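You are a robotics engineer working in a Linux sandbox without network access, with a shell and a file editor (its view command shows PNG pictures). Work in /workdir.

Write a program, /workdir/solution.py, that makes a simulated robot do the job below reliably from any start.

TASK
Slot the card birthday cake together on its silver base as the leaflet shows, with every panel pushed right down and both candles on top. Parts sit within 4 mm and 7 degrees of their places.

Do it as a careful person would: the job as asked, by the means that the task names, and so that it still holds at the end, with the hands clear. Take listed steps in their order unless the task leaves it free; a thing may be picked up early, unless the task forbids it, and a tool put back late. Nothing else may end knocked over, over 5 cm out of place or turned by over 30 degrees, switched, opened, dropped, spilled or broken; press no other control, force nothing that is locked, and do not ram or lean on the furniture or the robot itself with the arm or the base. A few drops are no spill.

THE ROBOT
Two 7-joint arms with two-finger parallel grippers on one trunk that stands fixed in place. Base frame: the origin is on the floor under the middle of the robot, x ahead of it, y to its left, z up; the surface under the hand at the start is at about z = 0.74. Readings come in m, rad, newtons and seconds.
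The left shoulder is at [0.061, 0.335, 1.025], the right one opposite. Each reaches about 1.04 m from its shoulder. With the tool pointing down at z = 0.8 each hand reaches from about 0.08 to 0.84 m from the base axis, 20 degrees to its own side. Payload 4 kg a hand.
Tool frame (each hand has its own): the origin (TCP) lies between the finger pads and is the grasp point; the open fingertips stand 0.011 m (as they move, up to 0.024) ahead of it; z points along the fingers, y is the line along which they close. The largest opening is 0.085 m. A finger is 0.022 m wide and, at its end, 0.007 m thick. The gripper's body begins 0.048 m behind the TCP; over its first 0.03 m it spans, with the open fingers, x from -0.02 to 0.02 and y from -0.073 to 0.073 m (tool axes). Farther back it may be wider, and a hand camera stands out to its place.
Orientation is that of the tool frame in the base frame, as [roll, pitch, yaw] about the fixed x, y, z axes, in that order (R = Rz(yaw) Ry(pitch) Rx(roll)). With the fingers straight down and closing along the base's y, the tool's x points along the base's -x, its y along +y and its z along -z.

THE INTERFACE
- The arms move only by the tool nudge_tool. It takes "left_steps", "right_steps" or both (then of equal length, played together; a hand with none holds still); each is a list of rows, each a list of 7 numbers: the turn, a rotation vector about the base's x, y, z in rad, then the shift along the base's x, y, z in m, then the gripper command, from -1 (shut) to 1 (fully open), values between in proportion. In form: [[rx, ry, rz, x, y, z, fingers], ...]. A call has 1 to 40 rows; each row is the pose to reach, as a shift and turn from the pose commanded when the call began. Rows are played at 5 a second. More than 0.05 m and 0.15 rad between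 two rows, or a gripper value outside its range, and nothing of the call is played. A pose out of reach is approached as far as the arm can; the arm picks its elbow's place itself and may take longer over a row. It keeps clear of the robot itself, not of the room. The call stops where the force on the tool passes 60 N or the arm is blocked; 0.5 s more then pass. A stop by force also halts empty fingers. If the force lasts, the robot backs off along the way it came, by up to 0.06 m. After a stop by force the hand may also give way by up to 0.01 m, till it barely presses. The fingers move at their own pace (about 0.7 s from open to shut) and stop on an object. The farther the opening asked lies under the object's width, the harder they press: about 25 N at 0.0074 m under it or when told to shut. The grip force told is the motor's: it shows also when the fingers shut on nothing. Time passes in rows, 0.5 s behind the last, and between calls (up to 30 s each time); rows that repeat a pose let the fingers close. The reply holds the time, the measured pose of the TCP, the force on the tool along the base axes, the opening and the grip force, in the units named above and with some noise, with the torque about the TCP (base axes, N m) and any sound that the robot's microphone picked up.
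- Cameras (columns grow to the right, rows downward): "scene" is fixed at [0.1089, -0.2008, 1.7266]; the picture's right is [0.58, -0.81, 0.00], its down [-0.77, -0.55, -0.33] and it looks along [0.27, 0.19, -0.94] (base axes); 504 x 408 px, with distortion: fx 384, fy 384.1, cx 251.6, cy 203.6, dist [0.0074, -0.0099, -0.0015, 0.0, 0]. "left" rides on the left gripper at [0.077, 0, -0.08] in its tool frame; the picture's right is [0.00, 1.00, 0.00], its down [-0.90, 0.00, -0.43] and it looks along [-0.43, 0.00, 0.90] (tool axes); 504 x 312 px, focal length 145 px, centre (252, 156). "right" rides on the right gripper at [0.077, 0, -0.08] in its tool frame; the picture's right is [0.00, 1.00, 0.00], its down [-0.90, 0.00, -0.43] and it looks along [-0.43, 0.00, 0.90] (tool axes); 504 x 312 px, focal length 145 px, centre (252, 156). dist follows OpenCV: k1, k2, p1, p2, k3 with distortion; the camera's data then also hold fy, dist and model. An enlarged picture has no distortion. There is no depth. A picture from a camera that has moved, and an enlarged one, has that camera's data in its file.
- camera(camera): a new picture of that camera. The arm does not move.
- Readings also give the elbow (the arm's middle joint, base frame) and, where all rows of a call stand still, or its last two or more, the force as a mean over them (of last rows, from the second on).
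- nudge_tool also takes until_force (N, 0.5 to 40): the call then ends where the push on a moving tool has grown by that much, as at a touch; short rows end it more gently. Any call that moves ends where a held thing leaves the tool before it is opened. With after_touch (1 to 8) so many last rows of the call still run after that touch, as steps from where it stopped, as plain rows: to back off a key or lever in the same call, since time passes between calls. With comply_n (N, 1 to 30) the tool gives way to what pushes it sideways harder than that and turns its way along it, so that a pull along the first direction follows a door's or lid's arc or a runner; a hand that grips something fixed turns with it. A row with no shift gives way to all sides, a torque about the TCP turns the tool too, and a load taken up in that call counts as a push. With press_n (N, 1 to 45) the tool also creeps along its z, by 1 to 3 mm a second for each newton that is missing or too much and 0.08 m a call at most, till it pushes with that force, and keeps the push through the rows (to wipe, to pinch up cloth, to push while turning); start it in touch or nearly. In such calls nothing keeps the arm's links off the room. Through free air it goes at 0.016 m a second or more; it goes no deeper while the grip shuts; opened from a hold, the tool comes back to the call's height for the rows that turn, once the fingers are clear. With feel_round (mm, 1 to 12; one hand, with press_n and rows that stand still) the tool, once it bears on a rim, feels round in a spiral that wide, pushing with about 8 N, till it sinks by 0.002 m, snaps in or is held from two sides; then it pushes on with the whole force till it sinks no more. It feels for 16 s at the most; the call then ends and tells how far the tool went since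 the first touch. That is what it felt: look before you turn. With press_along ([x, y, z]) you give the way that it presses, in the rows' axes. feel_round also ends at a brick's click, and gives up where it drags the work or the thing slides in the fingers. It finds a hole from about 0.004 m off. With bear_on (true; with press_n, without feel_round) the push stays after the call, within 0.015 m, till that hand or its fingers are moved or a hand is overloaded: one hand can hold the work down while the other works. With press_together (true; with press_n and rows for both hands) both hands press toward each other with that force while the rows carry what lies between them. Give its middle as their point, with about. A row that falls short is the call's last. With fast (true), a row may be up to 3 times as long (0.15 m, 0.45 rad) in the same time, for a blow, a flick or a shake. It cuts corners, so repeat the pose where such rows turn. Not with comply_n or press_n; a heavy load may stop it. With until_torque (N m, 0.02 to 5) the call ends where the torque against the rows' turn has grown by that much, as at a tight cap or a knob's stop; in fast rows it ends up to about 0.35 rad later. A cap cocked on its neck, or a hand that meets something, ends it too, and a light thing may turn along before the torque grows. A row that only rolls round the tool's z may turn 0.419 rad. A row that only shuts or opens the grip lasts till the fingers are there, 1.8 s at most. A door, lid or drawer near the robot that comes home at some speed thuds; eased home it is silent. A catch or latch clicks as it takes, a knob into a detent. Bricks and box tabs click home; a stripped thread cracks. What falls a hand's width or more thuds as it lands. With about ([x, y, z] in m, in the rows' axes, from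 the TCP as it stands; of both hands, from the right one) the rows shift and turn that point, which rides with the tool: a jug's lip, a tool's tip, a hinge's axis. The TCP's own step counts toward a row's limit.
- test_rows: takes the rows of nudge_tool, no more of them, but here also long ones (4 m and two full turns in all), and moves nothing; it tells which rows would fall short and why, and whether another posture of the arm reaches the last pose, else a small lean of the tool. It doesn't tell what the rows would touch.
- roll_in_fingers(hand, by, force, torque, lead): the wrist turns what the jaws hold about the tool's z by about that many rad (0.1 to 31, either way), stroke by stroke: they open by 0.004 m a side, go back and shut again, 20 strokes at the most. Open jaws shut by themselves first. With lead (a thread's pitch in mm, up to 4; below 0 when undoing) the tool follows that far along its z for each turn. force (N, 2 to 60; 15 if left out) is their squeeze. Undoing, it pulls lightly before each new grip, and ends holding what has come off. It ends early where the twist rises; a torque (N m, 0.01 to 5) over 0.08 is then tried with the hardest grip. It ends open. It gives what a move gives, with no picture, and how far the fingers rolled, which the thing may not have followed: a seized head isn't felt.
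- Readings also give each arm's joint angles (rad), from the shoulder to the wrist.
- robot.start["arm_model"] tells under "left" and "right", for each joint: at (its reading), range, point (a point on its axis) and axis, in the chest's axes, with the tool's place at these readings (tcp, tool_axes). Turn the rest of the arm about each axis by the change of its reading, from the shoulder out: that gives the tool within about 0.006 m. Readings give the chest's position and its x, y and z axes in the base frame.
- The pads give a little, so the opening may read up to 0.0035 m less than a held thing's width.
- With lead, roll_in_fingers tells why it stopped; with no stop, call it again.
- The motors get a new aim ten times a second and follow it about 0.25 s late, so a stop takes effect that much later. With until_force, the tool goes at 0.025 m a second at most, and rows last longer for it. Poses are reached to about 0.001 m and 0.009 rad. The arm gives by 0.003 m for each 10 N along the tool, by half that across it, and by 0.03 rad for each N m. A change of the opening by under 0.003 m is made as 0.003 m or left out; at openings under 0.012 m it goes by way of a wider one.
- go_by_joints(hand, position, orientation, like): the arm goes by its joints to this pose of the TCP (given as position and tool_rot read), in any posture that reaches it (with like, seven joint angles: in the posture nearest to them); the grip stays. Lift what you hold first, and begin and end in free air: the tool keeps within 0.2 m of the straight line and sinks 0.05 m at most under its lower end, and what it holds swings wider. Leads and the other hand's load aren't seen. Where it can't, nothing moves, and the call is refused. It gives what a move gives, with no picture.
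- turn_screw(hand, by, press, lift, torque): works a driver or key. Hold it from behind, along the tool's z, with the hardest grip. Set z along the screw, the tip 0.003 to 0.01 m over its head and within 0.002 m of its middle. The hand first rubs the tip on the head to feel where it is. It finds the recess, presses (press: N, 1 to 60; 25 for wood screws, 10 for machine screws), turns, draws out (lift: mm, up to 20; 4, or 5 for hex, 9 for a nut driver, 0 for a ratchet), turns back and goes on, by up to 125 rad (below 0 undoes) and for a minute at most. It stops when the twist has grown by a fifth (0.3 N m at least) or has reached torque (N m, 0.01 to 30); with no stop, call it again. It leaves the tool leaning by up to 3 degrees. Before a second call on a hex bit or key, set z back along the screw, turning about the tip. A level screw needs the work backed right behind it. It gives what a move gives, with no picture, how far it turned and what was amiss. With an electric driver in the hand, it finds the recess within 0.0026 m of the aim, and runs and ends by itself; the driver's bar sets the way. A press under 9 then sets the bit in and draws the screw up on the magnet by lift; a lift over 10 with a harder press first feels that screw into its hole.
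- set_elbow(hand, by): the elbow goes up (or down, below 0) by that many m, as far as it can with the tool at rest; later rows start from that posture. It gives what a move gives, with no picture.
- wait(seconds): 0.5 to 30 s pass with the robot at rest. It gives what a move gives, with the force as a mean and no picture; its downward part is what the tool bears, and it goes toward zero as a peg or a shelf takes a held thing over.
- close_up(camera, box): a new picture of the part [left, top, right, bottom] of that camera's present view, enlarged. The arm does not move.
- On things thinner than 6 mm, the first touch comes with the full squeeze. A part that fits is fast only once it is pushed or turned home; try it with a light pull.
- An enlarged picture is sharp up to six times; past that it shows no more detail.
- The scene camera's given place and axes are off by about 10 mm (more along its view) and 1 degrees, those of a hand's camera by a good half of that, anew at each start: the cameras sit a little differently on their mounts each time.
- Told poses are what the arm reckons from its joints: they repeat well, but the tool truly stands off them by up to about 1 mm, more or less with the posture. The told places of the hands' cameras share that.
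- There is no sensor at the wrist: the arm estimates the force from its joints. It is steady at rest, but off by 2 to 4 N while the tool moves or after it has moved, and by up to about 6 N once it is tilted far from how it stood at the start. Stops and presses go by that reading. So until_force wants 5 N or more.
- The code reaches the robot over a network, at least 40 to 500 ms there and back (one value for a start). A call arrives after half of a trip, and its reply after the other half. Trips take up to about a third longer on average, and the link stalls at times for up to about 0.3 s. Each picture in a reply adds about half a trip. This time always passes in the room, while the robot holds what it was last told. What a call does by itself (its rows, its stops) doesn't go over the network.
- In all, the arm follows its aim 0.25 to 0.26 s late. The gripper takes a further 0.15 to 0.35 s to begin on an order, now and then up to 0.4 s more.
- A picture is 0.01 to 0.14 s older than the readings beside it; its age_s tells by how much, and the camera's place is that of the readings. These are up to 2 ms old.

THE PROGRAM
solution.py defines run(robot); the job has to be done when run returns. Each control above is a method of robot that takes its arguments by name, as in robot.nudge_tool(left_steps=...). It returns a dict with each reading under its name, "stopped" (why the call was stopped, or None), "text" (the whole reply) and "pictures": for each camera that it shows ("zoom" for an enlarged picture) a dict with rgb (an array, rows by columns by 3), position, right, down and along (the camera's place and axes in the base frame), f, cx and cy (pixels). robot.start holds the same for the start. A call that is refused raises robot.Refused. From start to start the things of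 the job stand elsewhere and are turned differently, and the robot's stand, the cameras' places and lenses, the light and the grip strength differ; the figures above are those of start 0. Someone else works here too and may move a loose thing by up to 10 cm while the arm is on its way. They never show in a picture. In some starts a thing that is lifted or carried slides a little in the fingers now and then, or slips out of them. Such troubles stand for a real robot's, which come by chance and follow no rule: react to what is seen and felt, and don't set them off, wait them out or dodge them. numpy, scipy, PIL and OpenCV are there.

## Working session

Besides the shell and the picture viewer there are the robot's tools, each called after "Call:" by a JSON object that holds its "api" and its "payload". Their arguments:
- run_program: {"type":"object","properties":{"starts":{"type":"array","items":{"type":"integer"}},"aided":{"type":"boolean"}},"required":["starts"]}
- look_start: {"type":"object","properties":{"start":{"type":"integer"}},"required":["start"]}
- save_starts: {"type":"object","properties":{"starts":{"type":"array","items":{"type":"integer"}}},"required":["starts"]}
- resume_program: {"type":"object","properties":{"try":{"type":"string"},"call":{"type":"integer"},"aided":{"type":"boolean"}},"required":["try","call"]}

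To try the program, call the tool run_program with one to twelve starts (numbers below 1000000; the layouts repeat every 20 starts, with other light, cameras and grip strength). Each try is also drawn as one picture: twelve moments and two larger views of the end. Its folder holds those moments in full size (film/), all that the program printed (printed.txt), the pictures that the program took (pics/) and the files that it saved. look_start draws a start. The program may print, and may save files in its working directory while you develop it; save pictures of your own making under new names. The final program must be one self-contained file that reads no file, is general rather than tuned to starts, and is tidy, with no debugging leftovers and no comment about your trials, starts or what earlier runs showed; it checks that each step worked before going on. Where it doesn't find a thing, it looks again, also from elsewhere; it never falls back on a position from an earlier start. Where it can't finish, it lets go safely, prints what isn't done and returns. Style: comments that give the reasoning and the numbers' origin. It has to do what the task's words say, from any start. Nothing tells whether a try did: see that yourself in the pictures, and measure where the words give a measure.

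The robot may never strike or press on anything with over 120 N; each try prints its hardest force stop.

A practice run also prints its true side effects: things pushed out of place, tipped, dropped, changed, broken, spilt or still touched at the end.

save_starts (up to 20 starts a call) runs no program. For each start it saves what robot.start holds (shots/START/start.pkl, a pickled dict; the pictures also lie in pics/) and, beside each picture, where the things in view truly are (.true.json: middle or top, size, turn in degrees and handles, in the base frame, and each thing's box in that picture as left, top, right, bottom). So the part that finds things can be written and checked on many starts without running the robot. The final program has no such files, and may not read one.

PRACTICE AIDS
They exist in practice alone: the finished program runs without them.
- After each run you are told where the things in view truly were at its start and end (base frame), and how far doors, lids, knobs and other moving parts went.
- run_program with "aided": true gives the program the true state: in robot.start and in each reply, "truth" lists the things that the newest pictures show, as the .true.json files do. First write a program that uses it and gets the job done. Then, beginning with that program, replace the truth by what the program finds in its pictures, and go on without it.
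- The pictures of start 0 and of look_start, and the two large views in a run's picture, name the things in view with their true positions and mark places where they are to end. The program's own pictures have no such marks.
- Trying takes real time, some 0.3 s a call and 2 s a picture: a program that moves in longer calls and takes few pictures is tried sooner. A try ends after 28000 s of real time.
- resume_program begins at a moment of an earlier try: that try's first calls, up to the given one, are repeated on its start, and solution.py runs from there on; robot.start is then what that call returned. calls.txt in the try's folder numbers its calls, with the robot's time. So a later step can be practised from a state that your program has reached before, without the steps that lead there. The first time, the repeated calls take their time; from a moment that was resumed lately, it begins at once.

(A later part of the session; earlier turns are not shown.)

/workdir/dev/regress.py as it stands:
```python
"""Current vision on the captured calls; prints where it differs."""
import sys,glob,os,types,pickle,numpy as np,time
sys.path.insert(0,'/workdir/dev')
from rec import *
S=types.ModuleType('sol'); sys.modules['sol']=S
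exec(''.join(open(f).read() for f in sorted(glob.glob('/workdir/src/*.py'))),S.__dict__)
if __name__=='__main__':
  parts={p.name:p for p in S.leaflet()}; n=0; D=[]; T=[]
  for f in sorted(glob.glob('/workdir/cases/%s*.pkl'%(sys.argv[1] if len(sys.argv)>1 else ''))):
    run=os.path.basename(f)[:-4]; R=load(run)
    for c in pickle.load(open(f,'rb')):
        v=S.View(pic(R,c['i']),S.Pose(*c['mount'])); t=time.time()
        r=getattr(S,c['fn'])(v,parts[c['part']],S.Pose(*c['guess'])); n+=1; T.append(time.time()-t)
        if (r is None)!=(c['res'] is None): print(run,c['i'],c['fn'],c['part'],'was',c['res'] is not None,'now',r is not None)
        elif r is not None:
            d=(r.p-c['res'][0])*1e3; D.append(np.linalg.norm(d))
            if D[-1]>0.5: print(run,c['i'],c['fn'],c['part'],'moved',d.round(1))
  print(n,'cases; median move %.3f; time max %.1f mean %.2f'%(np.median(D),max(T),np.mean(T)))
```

```bash
cd /workdir && cat src/d_hand.py; cat src/b_see.py
```

```text
# --------------------------------------------------------------------------------- the hands

SHOULDER = np.array([0.061, 0.335, 1.025])        # the left one
FINGERTIP = 24 * MM                               # shut fingertips ahead of the tool's origin
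WRIST = 0.31                                      # the wrist behind it, from the arm's model
WRIST_NEAR, WRIST_FAR = 0.275, 0.69               # from the shoulder, short of the elbow's stops
WIDE, APPROACH, RELEASE, SHUT = 85 * MM, 22 * MM, 14 * MM, 0.0      # openings
ROW_SHIFT, ROW_TURN, ROWS = 0.048, 0.145, 40      # just within what nudge_tool takes


def pointing_down(p, yaw=0.0, lean=0.0):
    """A tool pose; the lean tips the fingers the way that the camera looks."""
    return Pose(p, turn(Z * yaw) @ turn(-Y * lean) @ np.diag([-1, 1, -1]))


class Hand:
    """One arm with its gripper and camera.

    The last joint is in the middle of its range at a yaw of half a turn, so the hands work
    within about a quarter turn of that. Turning further (towards inward) swings the elbow in,
    away from the room's walls.
    """

    def __init__(self, robot, name):
        self.robot, self.name = robot, name
        self.side = 1 if name == "left" else -1
        self.neutral, self.inward = self.side * 2 * QUARTER, self.side * 3 * QUARTER
        self.shoulder = SHOULDER * [1, self.side, 1]
        self.read(robot.start)
        self.aim = self.pose                      # the pose that rows count from
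        self.opening = WIDE
        self.held = None                          # the held part's frame in the tool's
        self.lens = View(robot.start["pictures"][name])
        self.camera = self.pose.inverse() * self.lens.told
        self.mount = Pose()

    def read(self, reply):
        R = Rotation.from_euler("xyz", reply[self.name + "_tool_rot"]).as_matrix()
        self.pose = Pose(reply[self.name + "_position"], R)
        self.width = reply[self.name + "_width"]

    def check_hold(self):
        if self.held and self.width < CARD / 2:
            self.held = None
            raise Slipped("it slipped out of the fingers")

    def note_hold(self, held):
        """Note where the part lies in the fingers. The pads hold it square and in their middle."""
        self.held = Pose(held.p * [1, 0, 1], turn(np.cross(held.R[:, 1], Y)) @ held.R)

    def reach(self, tool):
        """Distance from the shoulder to the wrist."""
        return length(tool(-Z * WRIST) - self.shoulder)

    def look(self, points=None):
        """A picture, enlarged round the points if there are any."""
        if points is None:
            picture = self.robot.camera(camera=self.name)["pictures"][self.name]
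        else:
            size = np.array(self.lens.rgb.shape[1::-1])
            pixels = self.lens.project(points, self.pose * self.camera * self.mount)
            low = np.clip(pixels.min(axis=0), 0, size - 20)
            high = np.clip(pixels.max(axis=0), low + 20, size)
            box = np.r_[low, high].tolist()
            picture = self.robot.close_up(camera=self.name, box=box)["pictures"]["zoom"]
        return View(picture, self.mount)

    def play(self, poses, **options):
        """Play these poses as rows; returns why the arm stopped, if it did."""
        for first in range(0, len(poses), ROWS):
            chunk = poses[first:first + ROWS]
            rows = np.array([[*turn_between(self.aim.R, pose.R), *(pose.p - self.aim.p),
                              2 * self.opening / WIDE - 1] for pose in chunk])
            reply = self.robot.nudge_tool(**{self.name + "_steps": rows.tolist()}, **options)
            self.read(reply)
            self.aim = self.pose if reply["stopped"] else chunk[-1]
            self.check_hold()
            if reply["stopped"]:
                return reply["stopped"]
        return None

    def way(self, targets, step):
        """Rows along straight legs through the targets, and one more to come to rest."""
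        poses = [self.aim]
        for target in targets:
            start = poses[-1]
            shift, rotation = target.p - start.p, turn_between(start.R, target.R)
            count = int(max(length(shift) / step, length(rotation) / ROW_TURN)) + 1
            poses += [Pose(start.p + shift * share, turn(rotation * share) @ start.R)
                      for share in np.arange(1, count + 1) / count]
        return poses[1:] + poses[-1:]

    def arrive(self, target, stopped):
        """Check that the hand got there; short of its aim, rows count from where it is."""
        off = length(self.pose.p - target.p)
        self.aim = self.pose if stopped or off > 1.5 * MM else target
        if stopped or off > 6 * MM:
            raise Trouble(f"the {self.name} hand did not get there: {stopped or 'out of reach'}")

    def move(self, *targets, step=ROW_SHIFT, opening=None):
        """Go through free air."""
        if opening is not None:
            self.opening = opening
        self.arrive(targets[-1], self.play(self.way(targets, step)))

    def push(self, *targets):
        """Go slowly, and stop at a push of 10 N; returns how far over the last target it ended."""
        self.play(self.way(targets, step=5 * MM), until_force=10)
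        return self.pose.p[2] - targets[-1].p[2]

    def set_fingers(self, opening):
        self.opening = opening
        self.play([self.aim])

    def rise_to(self, z):
        """The pose straight above, as the first leg of a move; no lower than the hand is."""
        return self.aim.at_height(max(z, self.aim.p[2]))

    def swing(self, tool, like):
        """Go there by the joints, into the posture nearest to these joint angles."""
        reply = self.robot.go_by_joints(
            hand=self.name, position=tool.p.tolist(), like=like,
            orientation=Rotation.from_matrix(tool.R).as_euler("xyz").tolist())
        self.read(reply)
        self.arrive(tool, reply["stopped"])
        self.check_hold()

    def unwind(self, p):
        """Go there in a plain elbow-up posture.

        Rows leave the elbow to drift a little with each round trip, till a joint is at its end.
        """
        bearing = np.angle(flat(p - self.shoulder))
        self.swing(pointing_down(p, self.neutral), [-self.side * bearing, 0.3, 0, 1.6, 0, 1.3, 0])


# ---------------------------------------------------------------------------------- pictures

class View:
    """A picture and the camera that took it; mount is the camera's error on its hand."""

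    def __init__(self, picture, mount=Pose()):
        axes = np.array([picture[k] for k in ("right", "down", "along")], float).T
        self.told = Pose(picture["position"], Rotation.from_matrix(axes).as_matrix())
        self.camera = self.told * mount
        self.f = picture["f"]
        self.centre = np.array([picture["cx"], picture["cy"]]) - 0.5    # in pixel indices
        self.rgb = np.asarray(picture["rgb"], np.float32)

    def project(self, points, camera=None):
        local = (camera or self.camera).inverse()(points)
        return self.centre + self.f * local[..., :2] / np.maximum(local[..., 2:], 1e-6)

    def rays(self, pixels):
        return np.insert((pixels - self.centre) / self.f, 2, 1, axis=-1)

    def onto_plane(self, pixels, point, normal):
        rays = self.rays(pixels) @ self.camera.R.T
        reach = ((point - self.camera.p) @ normal) / (rays @ normal)
        return self.camera.p + rays * reach[..., None]

    def sample(self, channel, points, outside=np.nan):
        """The channel's values where these points show."""
        u, v = np.moveaxis(self.project(points), -1, 0)
        return ndimage.map_coordinates(channel, [v, u], order=1, cval=outside)

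    def ratio(self, a, b):
        """Log ratio of two colours, the same in light and shade; the 8 calms dark pixels."""
        a, b = (self.rgb[..., "rgb".index(name)] + 8 for name in (a, b))
        return np.log(a / b)

    def brightness(self):
        """Red light without the gamma, so that a blurred edge lies at half height."""
        return (self.rgb[..., 0] / 255) ** 2.2

    def board(self):
        """1 on the blue board (blue over red: 0.7 and more), 0 on the rest (0.3 and less)."""
        return ramp(self.ratio("b", "r"), 0.4, 0.65)

    def pink(self):
        """Only the pink card has less green than both red and blue."""
        return ramp(np.minimum(self.ratio("r", "g"), self.ratio("b", "g")), 0.03, 0.13)

    def brown(self):
        """Red over green is 0.5 on the brown icing and about 0 on the cream card."""
        return ramp(self.ratio("r", "g"), 0.15, 0.3) * (1 - self.pink())

    def teal(self):
        """Green over the other two is 0.32 on a candle and 0.03 on the board; flames are red."""
        green = (self.ratio("g", "r") + self.ratio("g", "b")) / 2
        return ramp(green, 0.08, 0.28) * ramp(self.ratio("g", "r"), 0, 0.3)


def ramp(value, low, high):
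    return np.clip((value - low) / (high - low), 0, 1)


def fit_pose(pose, misfit, freedom, noise=0.2):
    """Robust fit of misfits in mm; freedom is how far each of the six changes may go (0: not)."""
    free = np.flatnonzero(freedom)
    scale = np.asarray(freedom, float)[free]

    def varied(x):
        change = np.zeros(6)
        change[free] = x * scale
        return pose.varied(change)

    fit = least_squares(lambda x: np.r_[misfit(varied(x)), noise * x], np.zeros(len(free)),
                        loss="soft_l1", f_scale=noise)
    return varied(fit.x)


@dataclass
class Edges:
    """Edge points of a flat thing (in its own frame) and the pixels where they were seen."""
    view: View
    points: np.ndarray
    normals: np.ndarray
    face: np.ndarray
    pixels: np.ndarray

    def misfit(self, pose, camera=None):
        """How far each edge lies from where the pose puts it, in mm."""
        camera = pose.inverse() * (camera or self.view.camera)
        rays = self.view.rays(self.pixels) @ camera.R.T
        reach = ((self.points - camera.p) @ self.face) / (rays @ self.face)
        seen = camera.p + rays * reach[:, None]
        return ((seen - self.points) * self.normals).sum(axis=1) / MM

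    def agreeing(self, pose, within=0.5):
        return (abs(self.misfit(pose)) < within).sum()


def find_edges(view, channel, least, pose, outline, reach):
    """Look along each normal of the outline for the steepest fall, of at least that height."""
    points, normals, face = outline
    steps, step = np.linspace(-reach, reach, 41, retstep=True)
    profiles = view.sample(channel, pose(points[:, None] + normals[:, None] * steps[:, None]))
    blur = max(1.5, 0.4 * MM / step)              # about a pixel
    fall = ndimage.gaussian_filter1d(profiles, blur, axis=1, order=1, mode="nearest")
    fall *= -blur * np.sqrt(2 * np.pi)            # a sharp step now reads as its height
    seen = np.isfinite(fall).all(axis=1)
    fall = np.nan_to_num(fall)
    best = fall.argmax(axis=1)
    seen &= (best > 0) & (best < len(steps) - 1) & (fall.max(axis=1) > least)
    before, peak, after = (fall[seen, best[seen] + k] for k in (-1, 0, 1))
    offset = steps[best[seen]] + step / 2 * (before - after) / (before - 2 * peak + after - 1e-9)
    pixels = view.project(pose(points[seen] + normals[seen] * offset[:, None]))
    return Edges(view, points[seen], normals[seen], face, pixels)


def fit_outline(view, channel, least, pose, outline, freedom, reaches):
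    """Draw the pose onto the outline's edges, searching less widely each time."""
    for reach in reaches:
        edges = find_edges(view, channel, least, pose, outline, reach)
        if len(edges.points) >= 8:
            pose = fit_pose(pose, edges.misfit, freedom)
    return pose, edges


# -------------------------------------------------------------------------- seeing the base

BASE_BOX = corners([-0.1, -0.1, 0], [0.1, 0.1, 0])
BASE_CONTRAST = 0.04      # the shaded silver is still this much brighter than board and slots
DISC_SCORE = 0.35         # an empty base scores about 0.9, one with panels on it 0.5


def base_outline(slots=()):
    """The rim (120 points) and these slots; normals point from the bright top into the dark."""
    angles = np.linspace(0, 2 * np.pi, 120, endpoint=False)
    normals = list(np.c_[np.cos(angles), np.sin(angles), 0 * angles])
    points = [normal * BASE_RADIUS for normal in normals]
    for x, side in itertools.product(slots, (-1, 1)):
        for y in np.linspace(-0.42, 0.42, 8) * SLOT_LENGTH:
            points.append([x + side * SLOT_WIDTH / 2, y, 0])
            normals.append(-side * X)
        points.append([x, side * SLOT_LENGTH / 2, 0])
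        normals.append(-side * Y)
    return np.array(points), np.array(normals), Z


def spot_base(view, near, radius):
    """Middle of the best disc of the base's size with blue board all round it, and its score."""
    step, ring = 2 * MM, 16 * MM
    places = grid(near, radius + BASE_RADIUS + ring, step)
    board = view.sample(view.board(), places, outside=0.5)
    beyond = length(grid([0, 0, 0], BASE_RADIUS + ring, step)) - BASE_RADIUS
    outer, inner = (beyond > step) & (beyond < ring), (beyond < -step) & (beyond > -ring)
    score = cv2.filter2D(board, -1, (outer / outer.sum() - inner / inner.sum()).astype(np.float32))
    best = np.unravel_index(score.argmax(), score.shape)
    return places[best], score[best]


def slot_yaw(view, base, slots):
    """The turn of the base, from where it is thought to be, at which its slots look darkest."""
    along = np.linspace(-0.4, 0.4, 9) * SLOT_LENGTH
    lines = (slots[:, None, None] * X + along[:, None] * Y).reshape(-1, 3)
    widened = ndimage.minimum_filter(view.brightness(), 5)
    yaws = np.radians(np.arange(-90, 90))
    light = [view.sample(widened, base(lines @ turn(Z * yaw).T), outside=1).mean() for yaw in yaws]
    return yaws[np.argmin(ndimage.gaussian_filter1d(light, 1.5, mode="wrap"))]


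def empty_base_edges(view, near):
    """Rim and slots of the empty base in a picture from a camera that is not yet calibrated.

    Such a camera may be 0.02 m and 0.03 rad off, so all six changes are left free.
    """
    light = view.brightness()
    base = upright(spot_base(view, near.p, 0.03)[0], near.yaw)
    base, _ = fit_outline(view, light, BASE_CONTRAST, base, base_outline(),
                          [0.02, 0.02, 0.02, 0.01, 0.01, 0], [20 * MM, 8 * MM, 4 * MM, 2 * MM])
    base = base.varied([0, 0, 0, 0, 0, slot_yaw(view, base, SLOTS)])
    base, edges = fit_outline(view, light, BASE_CONTRAST, base, base_outline(SLOTS),
                              [0.02, 0.02, 0.02, 0.03, 0.03, 0.03], [2.8 * MM, 1.4 * MM, 1.4 * MM])
    return upright(base.p, base.yaw), edges


def fit_mount(sightings, base):
    """The camera's mount and the level base that explain all the sightings, and the misfits."""
    def poses(x):
        return Pose().varied(x[:6]), base.varied([*x[6:9], 0, 0, x[9]])

    def misfit(x):
        mount, place = poses(x)
        return np.concatenate([edges.misfit(place, edges.view.told * mount) for edges in sightings])

    spread = np.repeat([0.01, 0.02], 3)           # how far mounts are said to be off
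    fit = least_squares(lambda x: np.r_[misfit(x), 0.2 * x[:6] / spread], np.zeros(10),
                        loss="soft_l1", f_scale=0.2, x_scale=MM)
    return *poses(fit.x), misfit(fit.x)


def track_base(view, base, slots):
    """The base near its last place, by its rim and its empty slots; None if it isn't there.

    With all panels in, half of the rim's 120 points still show.
    """
    light = view.brightness()
    base, rim = fit_outline(view, light, BASE_CONTRAST, base, base_outline(),
                            [5 * MM, 5 * MM, 0, 0, 0, 0], [5 * MM, 2 * MM])
    if rim.agreeing(base) < 35:
        return None
    if not len(slots):
        return base
    for turned in (0, slot_yaw(view, base, slots)):
        fitted, edges = fit_outline(view, light, BASE_CONTRAST, base.varied([0, 0, 0, 0, 0, turned]),
                                    base_outline(slots), [2 * MM, 2 * MM, 0, 0, 0, 0.02],
                                    [2 * MM, 1.4 * MM])
        on_slots = length(edges.points) < BASE_RADIUS - MM
        if (abs(edges.misfit(fitted)[on_slots]) < 0.5).sum() > 12 * len(slots):     # of 18 each
            return fitted
    return None
```

```bash
cd /workdir && cat src/c_parts.py; cat dev/wrap.py; cat dev/drop.py; cat dev/x7.py; cat dev/x4.py; cat dev/rs.sh; cat dev/t17.py
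```

```text
# -------------------------------------------------------------------------- seeing the parts

def board_area(view, places):
    """Which of a grid's places lie within the outline of the largest blue patch."""
    labels, count = ndimage.label(view.sample(view.board(), places, outside=0) > 0.5)
    if not count:
        raise Trouble("the board is not in view")
    largest = labels == 1 + np.bincount(labels.ravel())[1:].argmax()
    hull = cv2.convexHull(np.argwhere(largest.T))
    return cv2.fillConvexPoly(np.zeros(labels.shape, np.uint8), hull, 1) > 0


def survey(view, base, part):
    """Rough poses of what may be this part on the board, the likeliest first.

    A candle is a teal patch. A panel is a long patch that is not blue, within the board's
    outline, and pink or not; its length tells its size well enough to sort by.
    """
    step = 1.5 * MM
    level = base.p + Z * (part.height / 2 - BASE_THICKNESS)
    places = grid(level, 0.48, step)
    on_board = ndimage.binary_erosion(board_area(view, places), iterations=4)
    # Whatever is seen through the space over the base belongs to the cake.
    sight = (view.camera.p - places) / (view.camera.p[2] - level[2])
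    for height in np.linspace(0, NOTCH_SEAT + CANDLE_HEIGHT, 5):
        passes = places + sight * (base.p[2] + height - level[2])
        on_board &= length(passes[..., :2] - base.p[:2]) > BASE_RADIUS * (1 - 5 * height) + 5 * MM

    thing = view.teal() if part.colour == "teal" else 1 - view.board()
    labels, count = ndimage.label(on_board & (view.sample(thing, places, outside=0) > 0.5),
                                  np.ones((3, 3)))
    pink = view.sample(view.pink(), places, outside=0)
    found = []
    for label in 1 + np.flatnonzero(np.bincount(labels.ravel())[1:] * step ** 2 > 30 * MM ** 2):
        patch = labels == label
        points = places[patch]
        way = np.linalg.eigh(np.cov(points.T))[1][:, -1]
        along = (points - points.mean(axis=0)) @ way
        middle = points.mean(axis=0) + way * (along.max() + along.min()) / 2
        foot = middle + Z * (part.tab - part.height / 2)
        if part.colour == "teal":
            found.append((-len(points), upright(foot, QUARTER)))
        elif np.ptp(along) > 0.6 * part.width and (pink[patch].mean() > 0.15) == (part.colour == "pink"):
            # Of two alike the farther goes first: that frees the nearer one's face to be seen.
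            doubt = abs(np.ptp(along) - part.width) - 0.1 * middle[0]
            found.append((doubt, upright(foot, np.arctan2(way[1], way[0]))))
    return [pose for _, pose in sorted(found, key=lambda entry: entry[0])]


def dot_rows(part):
    """The panel's printed dots, tier by tier, less those that a slit cuts.

    Slits go half way through the height at their place: from above on pink panels, from below
    on cream ones.
    """
    widths = np.array([width for width, _ in part.tiers])
    slits = SLOTS[abs(SLOTS) < part.width / 2]
    slit_ends = np.array([TIER_TOPS[(widths > 2 * abs(x)).sum() - 1] / 2 for x in slits])
    rows = []
    for (width, count), z in zip(part.tiers, DOT_HEIGHTS):
        cuts = z + DOT_RADIUS > slit_ends if part.colour == "pink" else z - DOT_RADIUS < slit_ends
        xs = (np.arange(count) - (count - 1) / 2) * width / count
        whole = (abs(xs[:, None] - slits[cuts]) > DOT_RADIUS + SLOT_WIDTH / 2).all(axis=1)
        rows.append(xs[whole, None] * X + z * Z)
    return rows


def find_dots(view, distance):
    """Pixels of small red blobs (by the Hessian's determinant), for dots at this distance.

    A dot answers with 0.06 even when it is blurred and seen aslant. The red over green of the
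    card is about 0 or more, that of the board's grid, which has the dots' pitch, under -0.3.
    """
    sigma = max(1.0, 0.55 * DOT_RADIUS * view.f / distance)
    red, uu, vv, uv, du, dv = (ndimage.gaussian_filter(view.ratio("r", "g"), sigma, order=order)
                               for order in ((0, 0), (0, 2), (2, 0), (1, 1), (0, 1), (1, 0)))
    det = uu * vv - uv ** 2
    blob = np.sqrt(np.maximum(det, 0)) * sigma ** 2 * (uu < 0)
    peak = (blob == ndimage.maximum_filter(blob, 2 * int(sigma) + 3)) & (blob > 0.03) & (red > -0.1)
    v, u = np.nonzero(peak)
    to_summit = np.c_[(uv * dv - vv * du)[peak], (uv * du - uu * dv)[peak]] / det[peak][:, None]
    order = np.argsort(-blob[peak])
    return (np.c_[u, v] + to_summit)[order[length(to_summit[order]) < 1.2][:200]]


def match_dots(view, rows, guess, normal, freedom, plausible=None):
    """A panel's pose from these rows of dots, or None. It may have moved square to the normal.

    Any two blobs that lie one pitch apart may be two neighbours in a row. The best few of the
    poses that follow are fitted. Both end dots must show, as a shift by a pitch fits the rest.
    """
    model = np.vstack(rows)
    distance = length(guess(model.mean(axis=0)) - view.camera.p)
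    pixels = find_dots(view, distance)
    trials = []
    for row in map(guess, rows):
        along, gaps = row[-1] - row[0], length(np.diff(row, axis=0))
        pitch = gaps.min()
        middles = ((row[1:] + row[:-1]) / 2)[gaps < 1.5 * pitch]
        seen = view.onto_plane(pixels, row[0], normal)
        for i, j in np.argwhere(abs(length(seen[:, None] - seen) - pitch) < 0.07 * pitch):
            way = seen[j] - seen[i]
            R = turn(normal * np.arctan2(np.cross(along, way) @ normal, along @ way))
            trials += [Pose((seen[i] + seen[j]) / 2 - R @ middle, R) * guess for middle in middles]
    trials = list(filter(plausible, trials))
    if not trials:
        return None
    tree, pixel_mm = cKDTree(pixels), distance / view.f / MM

    def nearest(points):
        """The distance in mm from each point to the nearest blob, and that blob."""
        apart, index = tree.query(view.project(points))
        return apart * pixel_mm, pixels[index]

    doubts = nearest(np.array([pose(model) for pose in trials]))[0].clip(max=2.5).sum(axis=1)
    best, best_share = None, 0.6
    for pose in (trials[k] for k in np.argsort(doubts)[:6]):
        face = model + Y * CARD / 2 * np.sign(pose.inverse()(view.camera.p)[1])
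        for limit in (2.5, 1.5, 0.8):
            apart, blobs = nearest(pose(face))
            hit = apart < limit
            pose = fit_pose(pose, lambda p: (view.project(p(face)) - blobs)[hit].ravel() * pixel_mm,
                            freedom, noise=0.1)
        hit = nearest(pose(face))[0] < 0.5
        if hit[0] and hit[len(rows[0]) - 1] and hit.mean() > best_share:
            best, best_share = pose, hit.mean()
    return best


def match_print(view, part, poses):
    """For each pose, how much of the panel's print shows where it puts it, from 0 to 1.

    Each tier ends in a band of icing: white on the pink card, brown on the cream one.
    """
    heights = np.arange(HOLDER + MM / 2, part.height, MM)
    tier = np.searchsorted(TIER_TOPS, heights)
    along = np.array(part.tiers)[tier, :1] * np.linspace(-0.46, 0.46, 16)
    points = np.array([pose(along[..., None] * X + heights[:, None, None] * Z) for pose in poses])
    icing = TIER_TOPS[tier] - heights < ICING
    pink, brown = view.pink(), view.brown()
    pale = (1 - pink) * (1 - brown) * (1 - view.board())
    card, band = (pink, pale) if part.colour == "pink" else (pale, brown)
    return (view.sample(card, points[:, ~icing], 0).mean(axis=(1, 2))
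            * view.sample(band, points[:, icing], 0).mean(axis=(1, 2)))


def candle_outline(camera, low, high):
    """The silhouette of the teal body between two heights, for a camera in the candle's frame."""
    points, normals = [], []
    for side in (-1, 1):
        for z in np.linspace(low + 2 * MM, high - 2 * MM, 14):
            points.append([side * CANDLE_WIDTH / 2, 0, z])
            normals.append(side * X)
        for x in np.linspace(5, 7, 5) * MM:       # beside the slit below and the flame above
            points.append([side * x, 0, low if low == 0 else high])
            normals.append(-Z if low == 0 else Z)
    points, normals = np.array(points), np.array(normals)
    # Where the camera sees the card's cut edge, the silhouette is that of the far face.
    edge_shows = ((camera - points) * normals).sum(axis=1) > 0
    points[:, 1] = np.where(edge_shows, -1, 1) * np.sign(camera[1]) * CARD / 2
    return points, normals, Y


def match_candle(view, guess, low, high, freedom):
    """The candle's pose from its teal body between two heights, or None.

    A coarse search over the free changes for teal inside the outline and none outside it
    starts the edge fit.
    """
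    teal = view.teal()
    outline = points, normals, _ = candle_outline(guess.inverse()(view.camera.p), low, high)
    ticks = [np.linspace(-reach, reach, 15) if reach else [0] for reach in freedom]
    trials = [guess.varied(change) for change in itertools.product(*ticks)]
    inside, outside = (view.sample(teal, np.array([pose(points + normals * by) for pose in trials]), 0)
                       for by in (-2 * MM, 2 * MM))
    pose = trials[(inside - outside).sum(axis=1).argmax()]
    pose, edges = fit_outline(view, teal, 0.3, pose, outline, freedom, [3 * MM, 2 * MM])
    return pose if edges.agreeing(pose, within=0.8) > 0.7 * len(points) else None


def match_standing(view, part, guess):
    """The pose of the part that stands upright within 0.04 m of the guess, or None."""
    if part.tiers:
        pose = match_dots(view, dot_rows(part), guess, Z, [3 * MM, 3 * MM, MM, 0.02, 0.01, 0.05],
                          lambda trial: length(trial.p - guess.p) < 0.04)
    else:
        places = grid(guess(Z * (HOLDER + CANDLE_BODY) / 2), 0.04, MM)
        teal = ndimage.gaussian_filter(view.sample(view.teal(), places, outside=0), 5)
        middle = Pose(places[np.unravel_index(teal.argmax(), teal.shape)], guess.R)
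        pose = match_candle(view, middle.at_height(guess.p[2]), HOLDER + 4 * MM, CANDLE_BODY,
                            [6 * MM, 6 * MM, 0, 0, 0, 1.0])
    # The board's height is known better than the dots tell it.
    return pose and upright(pose(Z * part.height / 2), pose.yaw).at_height(guess.p[2])


def match_held(view, part, guess):
    """The pose of the held part, or None. It can only have slid between the pads' faces."""
    if part.tiers:
        return match_dots(view, dot_rows(part), guess, guess.R[:, 1],
                          [0.01, MM, 0.01, 0.005, 0.1, 0.005],
                          lambda trial: length(trial.p - guess.p) < 0.04
                          and length(turn_between(guess.R, trial.R)) < 0.4)
    return match_candle(view, guess, 0, CANDLE_HEIGHT - part.grip_depth - 2 * MM,
                        [12 * MM, 0, 12 * MM, 0, 0.3, 0])


def match_fallen(view, part, clutter):
    """The pose of a panel that lies or leans somewhere in the picture, or None.

    Any two blobs may be the ends of its bottom row of dots; the row's length then tells their
    distance. The icing and the other dots tell how the panel is rolled round that row, and it
    can neither reach into what it rests on nor float over it.
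    """
    rows, outline, to_row = dot_rows(part), part.outline(), Pose(-Z * DOT_HEIGHTS[0])
    row, board = to_row(rows[0]), Z * clutter.board
    distance = length(view.onto_plane(np.array(view.rgb.shape[1::-1]) / 2, board, Z) - view.camera.p)
    pixels = find_dots(view, distance)
    tree, pixel_mm = cKDTree(pixels), distance / view.f / MM

    def nearest(points):
        apart, index = tree.query(view.project(points))
        return (apart * pixel_mm).clip(max=2).mean(axis=-1), pixels[index]

    # A row that slopes has its ends at different distances: ratios 3 % apart cover 35 degrees.
    rays = view.onto_plane(pixels, board, Z) - view.camera.p
    first, last = (rays[k, None] for k in np.triu_indices(len(pixels), 1))
    last = last * 1.03 ** np.arange(-10, 11)[:, None]
    nearer = np.ptp(row) / length(last - first).clip(MM)[..., None]
    first, last = view.camera.p + first * nearer, view.camera.p + last * nearer
    lowest = np.minimum(first, last)[..., 2] - clutter.board
    first, last = (end[(lowest > -0.03) & (lowest < 0.09)] for end in (first, last))
    lines = first[:, None] + (last - first)[:, None] * (row[:, :1] / np.ptp(row) + 0.5)
    # Rows inside of what is known to stand there are those of other panels.
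    within = clutter.height(lines, 8 * MM) > lines[..., 2].clip(clutter.board + HOLDER) + 5 * MM
    lines = lines[within.mean(axis=1) < 0.8]
    doubts, blobs = nearest(lines)
    order = np.argsort(doubts)[:(doubts < 1.3).sum()]
    # The best slope of each pair is enough.
    _, firsts = np.unique(blobs[order][:, [0, -1]].reshape(-1, 4), axis=0, return_index=True)

    rolls = [Pose(R=turn(X * roll)) * to_row for roll in np.radians(np.arange(0, 360, 2))]
    best, best_score = None, 0.35                 # the right pose scores 0.45 to 0.9
    for k in order[np.sort(firsts)[:12]]:
        way = (lines[k, -1] - lines[k, 0]) / np.ptp(row)
        line = upright(lines[k].mean(axis=0), np.angle(flat(way))) * Pose(R=turn(-Y * np.arcsin(way[2])))
        line = fit_pose(line, lambda p: (view.project(p(row)) - blobs[k]).ravel() * pixel_mm,
                        [0.02, 0.02, 0.05, 0, 0.3, 0.05], noise=0.1)
        poses = [line * roll for roll in rolls]
        dots, rims = (np.array([pose(points) for pose in poses]) for points in (np.vstack(rows), outline))
        gaps = rims[..., 2] - clutter.height(rims)
        sunk, afloat = ramp(-gaps, 0, 10 * MM).mean(axis=1), ramp(gaps.min(axis=1), 5 * MM, 40 * MM)
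        scores = match_print(view, part, poses) - nearest(dots)[0] / 2 - sunk - afloat
        if scores.max() > best_score:
            best, best_score = poses[scores.argmax()], scores.max()
            match_fallen.score = best_score
    return best




# ======== dev wrapper ========
import pickle as _pk, traceback as _tb, time as _time, functools as _ft
_LOG=open('log.txt','w'); _REC=[]; _ST={'truth':[], 'clock':0,'last':None}
def _log(*a):
    print('%6.1f'%_ST['clock'],*a,file=_LOG,flush=True)
def _pack(o):
    o=dict(o)
    if o.get('pictures'):
        o['pictures']={k:{**p,'rgb':cv2.imencode('.png',p['rgb'])[1].tobytes()} for k,p in o['pictures'].items()}
    return o
class _Rec:
    def __init__(s,r):
        s._r=r; s.start=r.start; s.Refused=r.Refused; _REC.append(('start',{},_pack(r.start))); _ST['truth']=r.start.get('truth',[])
    def __getattr__(s,n):
        def f(**kw):
            try: o=getattr(s._r,n)(**kw)
            except s.Refused as e:
                _REC.append((n,kw,str(e))); _log('REFUSED',n,e); raise
            _REC.append((n,kw,_pack(o)))
            if 'truth' in o: _ST['truth']=o['truth']
            if 'clock' in o: _ST['clock']=o['clock']
            if 'left_position' in o: _ST['last']=o
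            if o.get('stopped') and 'until_force' not in kw: _log('STOP #%d'%(len(_REC)-1),o['stopped'])
            for l in o['text'].split('\n'):
                if 'out of reach' in l or 'sound' in l.lower() or 'thud' in l: _log('TEXT #%d'%(len(_REC)-1),l[:200])
            return o
        return f
def _r(v,k=1): return np.round(np.array(v)*1e3,k).tolist()
def _terr(name,c):
    T=[t for t in _ST['truth'] if name in t['name']]
    if not T: return ''
    t=min(T,key=lambda t:length(t['centre']-c)); return 'err %s tyaw %s ttilt %s'%(_r(c-t['centre']),t['yaw'],t['tilt'])
def _after(owner,name,say):
    f=owner[name] if isinstance(owner,dict) else getattr(owner,name)
    @_ft.wraps(f)
    def g(*a,**k):
        t=_time.process_time(); r=f(*a,**k)
        try: _log('#%d'%(len(_REC)-1),name,say(r,*a,**k),'(%.1fs)'%(_time.process_time()-t) if _time.process_time()-t>1 else '')
        except Exception as e: _log(name,'logfail',repr(e))
        return r
    if isinstance(owner,dict): owner[name]=g
    else: setattr(owner,name,g)
def _mid(part,pose): return pose(Z*(part.height-part.tab)/2)
_G=globals()
_after(_G,'fit_mount',lambda r,s,b:'mount %s base %s yaw %.4f good %.2f n %s %s'%(_r(r[0].p),_r(r[1].p),r[1].yaw,np.mean(abs(r[2])<.5),[len(e.points) for e in s],_terr('slotted',r[1].p-Z*.006)))
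_after(_G,'track_base',lambda r,v,b,s:r and 'moved %s yaw %.2f %s'%(_r((r.p-b.p)[:2],2),np.degrees(r.yaw),_terr('slotted',r.p-Z*.006)))
_after(_G,'survey',lambda r,v,b,p:'%s %s'%(p.name,[(_r(q.p[:2]-b.p[:2],0),round(np.degrees(q.yaw))) for q in r]))
_after(_G,'match_standing',lambda r,v,p,g:r and 'from guess %s yaw %.1f %s'%(_r(r.p-g.p),np.degrees(r.yaw),_terr(p.name[:9],_mid(p,r))))
_after(_G,'match_held',lambda r,v,p,g:r and 'from guess %s tilt %.1f %s'%(_r(_mid(p,r)-_mid(p,g)),np.degrees(turn_between(g.R,r.R)@g.R[:,1]),_terr(p.name[:9],_mid(p,r))))
_after(Aim,'note',lambda r,a,o,went_in:'%s %s'%(_r(o[:2]),went_in))
_after(Job,'see_candle',lambda r,j,p:r and 'at %s lean %.1f %s'%(_r(r.p-(j.base*p.place).p),np.degrees(r.R[0,2]),_terr('candle',_mid(p,r))))
_after(Hand,'push',lambda r,h,*t,**k:'short %.1f lat %s F %s %s'%(r*1e3,_r((t[-1].inverse()*h.pose).p[:2],2),_ST['last'][h.name+'_ft_force'],'stop' if _REC[-1][2]['stopped'] else ''))
def _fal(r,v,p,c):
    if not r: return None
    return 'at %s up %.0f tilt %.0f score %.2f %s'%(_r(r(p.outline()).mean(0),0),np.degrees(np.angle(flat(r.R[:,2]))),np.degrees(np.arccos(r.R[2,2])),match_fallen.score,_terr(p.name[:9],_mid(p,r)))
_after(_G,'match_fallen',_fal)
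_after(Rescue,'shove',lambda r,s,p:'%s %s -> %s floor %s goal %s cost %.0f'%(s.hand.name,_r(p.start.p-Z*FINGERTIP,0),_r(p.end.p[:2],0),p.on_floor,_r(p.goal[:2],0),p.cost*1e3))
for _n in ('scoop','pinch'): _after(Rescue,_n,lambda r,s,*a:'%s %s width %.1f'%(bool(s.hand.held),s.hand.name,s.hand.width*1e3))
for _n in ('lower','press_down','add','take','regrip','retrieve','cage'):
    if hasattr(Job,_n): _after(Job,_n,lambda r,j,*a,**k:'%s %s'%(getattr(a[0],'name',''),_r(r) if isinstance(r,float) else r))
_after(Hand,'unwind',lambda r,h,p:'%s off %s q %s'%(h.name,_r(h.pose.p-p),_ST['last'][h.name+'_joint angles']))
_init=Trouble.__init__
def _tinit(s,*a): _log('TROUBLE #%d'%(len(_REC)-1),*a); _init(s,*a)
Trouble.__init__=_tinit
_run=run
def run(robot):
    try: _run(_Rec(robot))
    finally:
        _pk.dump(_REC,open('rec.pkl','wb')); _LOG.flush()

# ======== dev: forced drops ========
_DROP={'n':0,'rng':None}
_play=Hand.play
def _dplay(self,poses,**o):
    if _DROP['n'] and self.held and not o and len(poses)>6:
        _DROP['n']-=1
        k=int(_DROP['rng'].integers(1,len(poses)-2)) if _DROP.get('k') is None else _DROP['k']
        chunk=poses[:k+3]
        rows=[[*turn_between(self.aim.R,p.R),*(p.p-self.aim.p),-1 if i<k else 2*.010/WIDE-1] for i,p in enumerate(chunk)]
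        rep=self.robot.nudge_tool(**{self.name+'_steps':np.array(rows).tolist()}); self.read(rep); self.aim=self.pose if rep['stopped'] else chunk[-1]
        _log('FORCED DROP #%d row %d of %d at'%(len(_REC)-1,k,len(poses)),_r(self.pose.p,0))
        self.held=None; self.set_fingers(SHUT)
        raise Slipped('forced')
    return _play(self,poses,**o)
Hand.play=_dplay
def _seed(robot):
    _DROP['rng']=np.random.default_rng(int(np.asarray(robot.start['pictures']['scene']['rgb']).sum())%100000)
# forced drops on the pink panels only
_take=Job.take
def _dtake(job,part,pose):
    _take(job,part,pose)
    k=job.parts.index(part)
    if k in _DROP['which']: _DROP['which'].remove(k); _DROP['n']=1
Job.take=_dtake
_add=Job.add
def _dadd(job,part):
    if not _DROP['which'] and not _DROP['n']: raise Trouble('all drops recovered')
    _add(job,part)
Job.add=_dadd
_run2=run
def run(robot):
    _seed(robot); rng=_DROP['rng']
    _DROP['which']=sorted(rng.choice(5,3,replace=False).tolist())
    _log('drops',_DROP['which'])
    _run2(robot)
# forced drops in a whole job: each listed part is dropped once on its first carry
_take=Job.take
def _dtake(job,part,pose):
    _take(job,part,pose)
    k=job.parts.index(part)
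    if k in _DROP['which']: _DROP['which'].remove(k); _DROP['n']=1
Job.take=_dtake
_run2=run
def run(robot):
    _seed(robot); rng=_DROP['rng']
    _DROP['which']=[int(rng.integers(0,3)),int(rng.integers(3,5)),int(rng.integers(5,10))]
    _log('drops',_DROP['which'])
    _run2(robot)
#!/bin/bash
# short rescue log of a run
python - "$@" <<'P'
import sys,re
for run in sys.argv[1:]:
    print('==',run); on=False; none=0; push=''; line=''
    for l in open('/workdir/runs/%s/log.txt'%run):
        l=re.sub(r'\.0\b','',l.strip()); w=l.split()
        if 'FORCED' in l or 'slipped out' in l: on=True
        if not on or re.search(r'unwind|track_base|note |survey|TROUBLE #\d+ forced',l): continue
        if ' push short' in l: push+=' [%s%s]'%(w[4],'!' if w[-1]=='stop' else ''); continue
        if 'match_fallen None' in l or 'match_standing None' in l: none+=1; continue
        l=re.sub(r'^\S+ ','',l); l=re.sub(r' \([\d.]+s\)| panel| None| tyaw \S+| cost \d+| score','',l).replace(', ',',').replace('match_','').replace('floor ','')
        m=re.search(r' err \[(.*?)\]',l)
        if m: l=l.replace(m.group(0),' e%.0f'%sum(float(v)**2 for v in m.group(1).split(','))**.5)
        if none: l='(%d none) '%none+l
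        if ' shove ' in l: print(l+push,end=' | ')
        elif re.search(' (lower|press_down|take|regrip) ',l) and 'False' not in l: pass
        else: print(l+push)
        none=0; push=''
        if re.search(r'#\d+ add ',l): on=False
P
# offline closed loop with a noisy model
import sys; sys.path.insert(0,'/workdir/dev')
from t12 import *
class H:
    def __init__(s,side): s.side=side; s.neutral=side*np.pi; s.shoulder=S.SHOULDER*[1,side,1]
    reach=S.Hand.reach
def sim(p,pose,push,cl,rng):
    rim=pose(p.outline()); P=S.flat(rim); c=P.mean(); a,b=S.flat(push.start.p),S.flat(push.end.p); way=(b-a)/abs(b-a)
    a+=rng.normal(0,.0015)+1j*rng.normal(0,.0015); rho=np.mean(abs(P-c)**2)*rng.uniform(.6,1.5); tot=0; c0=c; ring=P-c
    for u in np.arange(0,abs(b-a),.001):
        q=(c+ring*np.exp(1j*tot)-a)/way-u; d=np.where(abs(q.imag)<.007,.011-q.real,0); k=d.argmax(); d=min(max(d[k],0),.002)
        r=ring[k]*np.exp(1j*tot)/way; w=-r.imag*d/(rho+abs(r)**2); c+=way*(d-1j*w*r); tot+=w
    tot+=rng.normal(0,.03)
    R=S.turn(S.Z*tot); m=rim.mean(0); new=S.Pose(np.array([c.real,c.imag,m[2]])-R@m,R)*pose
    rim=new(p.outline())
    if cl.height(rim).max()<cl.board+.002:
        up=S.flat(new.R[:,2]); up=np.array([up.real,up.imag,0])/abs(up); Rn=np.c_[np.cross(S.Z,up),S.Z,up]
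        new=S.Pose(np.array([c.real,c.imag,cl.board+.002])-Rn@p.outline().mean(0),Rn)
    return new
ims=[]; rng=np.random.default_rng(int(sys.argv[1]) if len(sys.argv)>1 else 0)
for d in sorted(glob.glob('/workdir/runs/032_start*')):
    run=os.path.basename(d); R=load(run)
    for c in pickle.load(open(d+'/fell.pkl','rb')):
        cl=true_clutter(R,c); p=parts[c['part']]; pose=S.match_fallen(S.View(pic(R,c['idx'][1]),S.Pose(*c['mount'])),p,cl)
        if not pose: continue
        base=S.upright(c['base']); side=1 if pose.p[1]>base.p[1] else -1; berth=S.Berth(cl.points,base,side)
        im=cv2.cvtColor(np.clip((cl.heights-.73)*4000,0,255).astype(np.uint8),cv2.COLOR_GRAY2BGR); im=cv2.resize(im,None,fx=2,fy=2)
        px=lambda z:np.c_[((z-cl.corner)/.001).imag,((z-cl.corner)/.001).real].astype(np.int32)
        res='too many'; t=time.time()
        for n in range(30):
            cv2.polylines(im,[px(S.flat(pose(p.outline())))],True,(0,0,255) if n==0 else (255-n*15%255,200,n*25%255))
            if berth.grip(p,pose) is not None: res='ok'; break
            if n==0: print('   tilt %.0f pinches'%np.degrees(np.arccos(pose.R[2,2])),[round(np.degrees(np.arccos(-t.R[2,2]))) for t,_ in S.plan_pinches(p,pose,cl)])
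            hand=min([H(1),H(-1)],key=lambda h:abs(h.reach(S.pointing_down(pose(S.Z*.02)))-.48))
            P=[q for q in S.plan_pushes(p,pose,cl,berth) if any(all(S.WRIST_NEAR<h.reach(t)<S.WRIST_FAR for t in (q.start,q.end)) for h in (H(1),H(-1)))]
            if not P: res='stuck'; break
            push=min(P,key=lambda q:q.cost+rng.normal(0,.001))
            cv2.arrowedLine(im,*[tuple(px(np.array([S.flat(q.p)]))[0].tolist()) for q in (push.start,push.end)],(0,255,255))
            pose=sim(p,pose,push,cl,rng)
        print(run,p.name,res,n,'%.1fs'%((time.time()-t)/max(n,1)))
        ims.append((im[400:800,560:1010] if side>0 else im[400:800,190:640])[::-1,::-1])
while len(ims)%4: ims.append(ims[0]*0)
cv2.imwrite('/workdir/view/a.png',np.vstack([np.hstack(ims[k:k+4]) for k in range(0,len(ims),4)]))
```

```bash
cd /workdir && tail -25 runs/044_start4/log.txt | cut -c1-260; echo; tail -14 runs/044_start14/log.txt | cut -c1-260; cat dev/t12.py | head -60; cat dev/t22.py
```

```text
 548.1 #228 unwind right off [-0.1, 0.3, -0.4] q [0.195, 0.468, 0.351, 1.216, -0.15, 1.484, 0.131] 
 551.5 #229 unwind left off [-0.3, -0.1, -0.3] q [-0.033, -0.157, -0.428, 2.169, -0.07, 1.114, -0.361] 
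 551.5 #230 match_fallen at [302.0, 247.0, 754.0] up -101 tilt 90 score 0.79 err [-1.2, -0.3, 2.7] tyaw -10.0 ttilt 90 
 556.4 #231 unwind left off [0.3, 0.5, -0.2] q [-0.058, 0.515, 0.384, 1.143, -0.188, 1.515, 0.403] 
 558.4 #232 unwind right off [-0.4, 0.1, -0.3] q [0.33, 0.143, 0.052, 1.651, -0.007, 1.347, -0.278] 
 563.3 TEXT #233 right hand out of reach, approached as far as the arm can: row 21 (row 21: the arm would meet the other arm; short by 0.032 m and 0.0 rad)
 563.3 TROUBLE #233 the right hand did not get there: out of reach
 574.0 #235 unwind right off [0.4, 0.1, -0.1] q [0.195, 0.468, 0.363, 1.216, -0.166, 1.485, 0.141] 
 577.5 #236 unwind left off [0.3, 0.3, -0.1] q [0.028, -0.197, -0.389, 2.197, -0.082, 1.127, -0.375] 
 577.5 #237 match_fallen at [302.0, 248.0, 754.0] up -101 tilt 90 score 0.77 err [-1.2, -0.1, 2.8] tyaw -10.0 ttilt 90 
 581.4 #238 unwind left off [-0.2, -0.1, 0.1] q [-0.169, 0.12, -0.112, 1.679, 0.014, 1.347, 0.054] 
 589.5 #240 push short 3.6 lat [0.65, -0.11] F [-0.8, 0.7, 0.9] stop 
 591.3 #241 push short 0.5 lat [0.31, 0.1] F [0.6, 0.4, 1.0]  
 593.7 #243 track_base moved [0.05, 0.21] yaw -0.25 err [-2.1, -0.5, 0.2] tyaw -90.0 ttilt 0 
 593.7 #243 shove left [370.0, 221.0, 750.0] -> [356.0, 220.0] floor True goal [297.0, 248.0] cost 61 
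 595.9 #244 unwind left off [0.1, 0.2, 0.2] q [-0.143, -0.284, -0.431, 2.243, -0.127, 1.159, -0.225] 
 595.9 #245 match_fallen at [296.0, 248.0, 754.0] up -102 tilt 90 score 0.79 err [-1.0, -1.2, 2.5] tyaw -12.0 ttilt 90 
 601.1 #246 unwind left off [0.3, 0.3, -0.0] q [-0.058, 0.517, 0.382, 1.141, -0.187, 1.517, 0.405] 
 603.1 #247 unwind right off [0.2, 0.6, 0.2] q [0.339, 0.143, 0.066, 1.649, -0.014, 1.346, -0.272] 
 608.0 TEXT #248 right hand out of reach, approached as far as the arm can: row 21 (row 21: the arm would meet the other arm; short by 0.034 m and 0.0 rad)
 608.0 TROUBLE #248 the right hand did not get there: out of reach
 608.8 TEXT #249 right hand out of reach, approached as far as the arm can: row 1 (row 1: the arm would meet the other arm; short by 0.041 m and 0.0 rad)
 608.8 TROUBLE #249 the right hand did not get there: out of reach
 611.0 #250 unwind left off [-0.0, 0.1, -0.1] q [-0.213, 0.117, -0.159, 1.684, 0.021, 1.339, 0.049] 
 620.2 #252 unwind right off [-0.1, -0.1, -0.5] q [0.408, 0.143, 0.145, 1.655, -0.019, 1.346, -0.265] 

1259.3 #506 track_base moved [0.19, 0.05] yaw -0.39 err [-0.8, -0.9, 0.1] tyaw -91.0 ttilt 0 
1259.3 #506 shove left [463.0, 180.0, 750.0] -> [464.0, 198.0] floor True goal [410.0, 231.0] cost 115 
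1264.4 #507 unwind left off [0.1, 0.1, 0.2] q [0.037, 0.033, -0.318, 2.012, 0.014, 1.093, -0.367] 
1264.4 #508 match_fallen at [415.0, 229.0, 753.0] up -102 tilt 90 score 0.85 err [-1.5, -0.9, 2.4] tyaw -12.0 ttilt 90 
1268.2 #509 unwind left off [-0.1, 0.1, 0.2] q [-0.209, 0.106, -0.108, 1.695, 0.01, 1.339, 0.098] 
1276.2 #511 push short 4.0 lat [0.4, 0.07] F [-2.9, 0.6, 7.6]  
1278.0 #512 push short 2.5 lat [1.57, 0.82] F [1.2, 0.4, 3.4]  
1280.3 #514 track_base moved [-0.87, 0.01] yaw -0.39 err [-1.6, -0.9, 0.1] tyaw -91.0 ttilt 0 
1280.3 #514 shove left [502.0, 214.0, 750.0] -> [488.0, 214.0] floor True goal [410.0, 229.0] cost 115 
1281.7 #515 unwind left off [-0.4, -0.4, -0.2] q [0.023, 0.037, -0.34, 2.012, 0.014, 1.094, -0.374] 
1281.7 #516 match_fallen at [413.0, 228.0, 753.0] up -104 tilt 90 score 0.86 err [-1.3, -0.9, 2.3] tyaw -14.0 ttilt 90 
1281.7 TROUBLE #516 the fallen medium pink panel could not be picked up
1284.2 #517 unwind left off [-0.2, 0.5, -0.2] q [-0.23, 0.11, -0.127, 1.693, 0.012, 1.342, 0.094] 
1286.1 #518 unwind right off [-0.4, 0.3, -0.0] q [0.546, 0.136, 0.258, 1.663, -0.037, 1.342, -0.284] 
import sys; sys.path.insert(0,'/workdir/dev')
from regress import *
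import cv2
parts={p.name:p for p in S.leaflet()}; ims=[]
def true_clutter(R,c):
    T=R[0][2]['truth']; B=np.array(c['base']); z=B[2]-.012
    G=S.grid([B[0],B[1],z],.48,.002).reshape(-1,3); d=G-B
    board=G[(d[:,0]>-.185)&(d[:,0]<.135)&(abs(d[:,1])<.4)]
    things=[G[S.length(d[:,:2])<.085]+[0,0,.012]]
    mine=[t for t in T if t['name'].startswith(c['part'][:9])]; mine=max(mine,key=lambda t:t['centre'][0])
    for t in T:
        p=[p for p in S.leaflet() if t['name'].startswith(p.name[:9]) or p.name in t['name']]
        if not p: continue
        p=p[0]; pose=S.upright([*t['centre'][:2],z+p.tab],np.pi/2); hw=.04 if p.tiers else .014
        H=S.grid([0,0,.012-p.tab],.04,.001).reshape(-1,3); things.append(pose(H[(abs(H[:,0])<=hw)&(abs(H[:,1])<=.011)]))
        if t is not mine: things.append(pose(p.outline()))
    cl=S.Clutter(board,things); cl.points=board; return cl
if __name__=='__main__':
 for d in sorted(glob.glob('/workdir/runs/%s_start*'%sys.argv[1])):
    run=os.path.basename(d); R=load(run)
    for c in pickle.load(open(d+'/fell.pkl','rb')):
        p=parts[c['part']]; t=c['t']; row=[]
        for i in c['idx']:
            v=S.View(pic(R,i),S.Pose(*c['mount'])); t0=time.time()
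            cl=true_clutter(R,c); r=S.match_fallen(v,p,cl); im=bgr(R,i)
            s='None'
            if r:
                for u in v.project(r(p.outline())): cv2.circle(im,tuple(np.round(u).astype(int)),1,(0,255,0),-1)
                s='err %s tilt %.0f (%s) icing %.2f score %.2f'%(np.round((r(S.Z*(p.height-p.tab)/2)-t['centre'])*1e3,1),np.degrees(np.arccos(r.R[2,2])),t['tilt'],S.match_print(v,p,[r])[0],S.match_fallen.score)
            print(run,p.name,i,s,'%.1fs'%(time.time()-t0)); row.append(im)
        ims.append(np.hstack(row))
 for k in range(0,len(ims),4): cv2.imwrite('/workdir/view/f%d.png'%(k//4),np.vstack(ims[k:k+4]))
# shove details
import sys; sys.path.insert(0,'/workdir/dev')
from regress import *
import re
for run in sys.argv[1:]:
  R=load(run)
  for l in open('/workdir/runs/%s/log.txt'%run):
    m=re.search(r'#(\d+) shove (\w+) \[(.*?)\] -> \[(.*?)\] floor True',l)
    if not m: continue
    i=int(m.group(1)); h=m.group(2); a=np.array(eval(m.group(3))); b=np.array(eval(m.group(4)))
    ks=[k for k in range(i-5,i+1) if R[k][0]=='nudge_tool' and 'until_force' in R[k][1]]
    if len(ks)<2: continue
    o0,o=R[ks[0]][2],R[ks[-1]][2]; p=np.array(o[h+'_position'])*1e3
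    print(run[4:],i,'len %.0f went %.0f'%(np.linalg.norm(b-a[:2]),np.linalg.norm(p[:2]-a[:2])),'z0 %.1f z1 %.1f'%(o0[h+'_position'][2]*1e3-24,p[2]-24),'F0',o0[h+'_ft_force'],'F',o[h+'_ft_force'],(o['stopped'] or '')[30:110])
```

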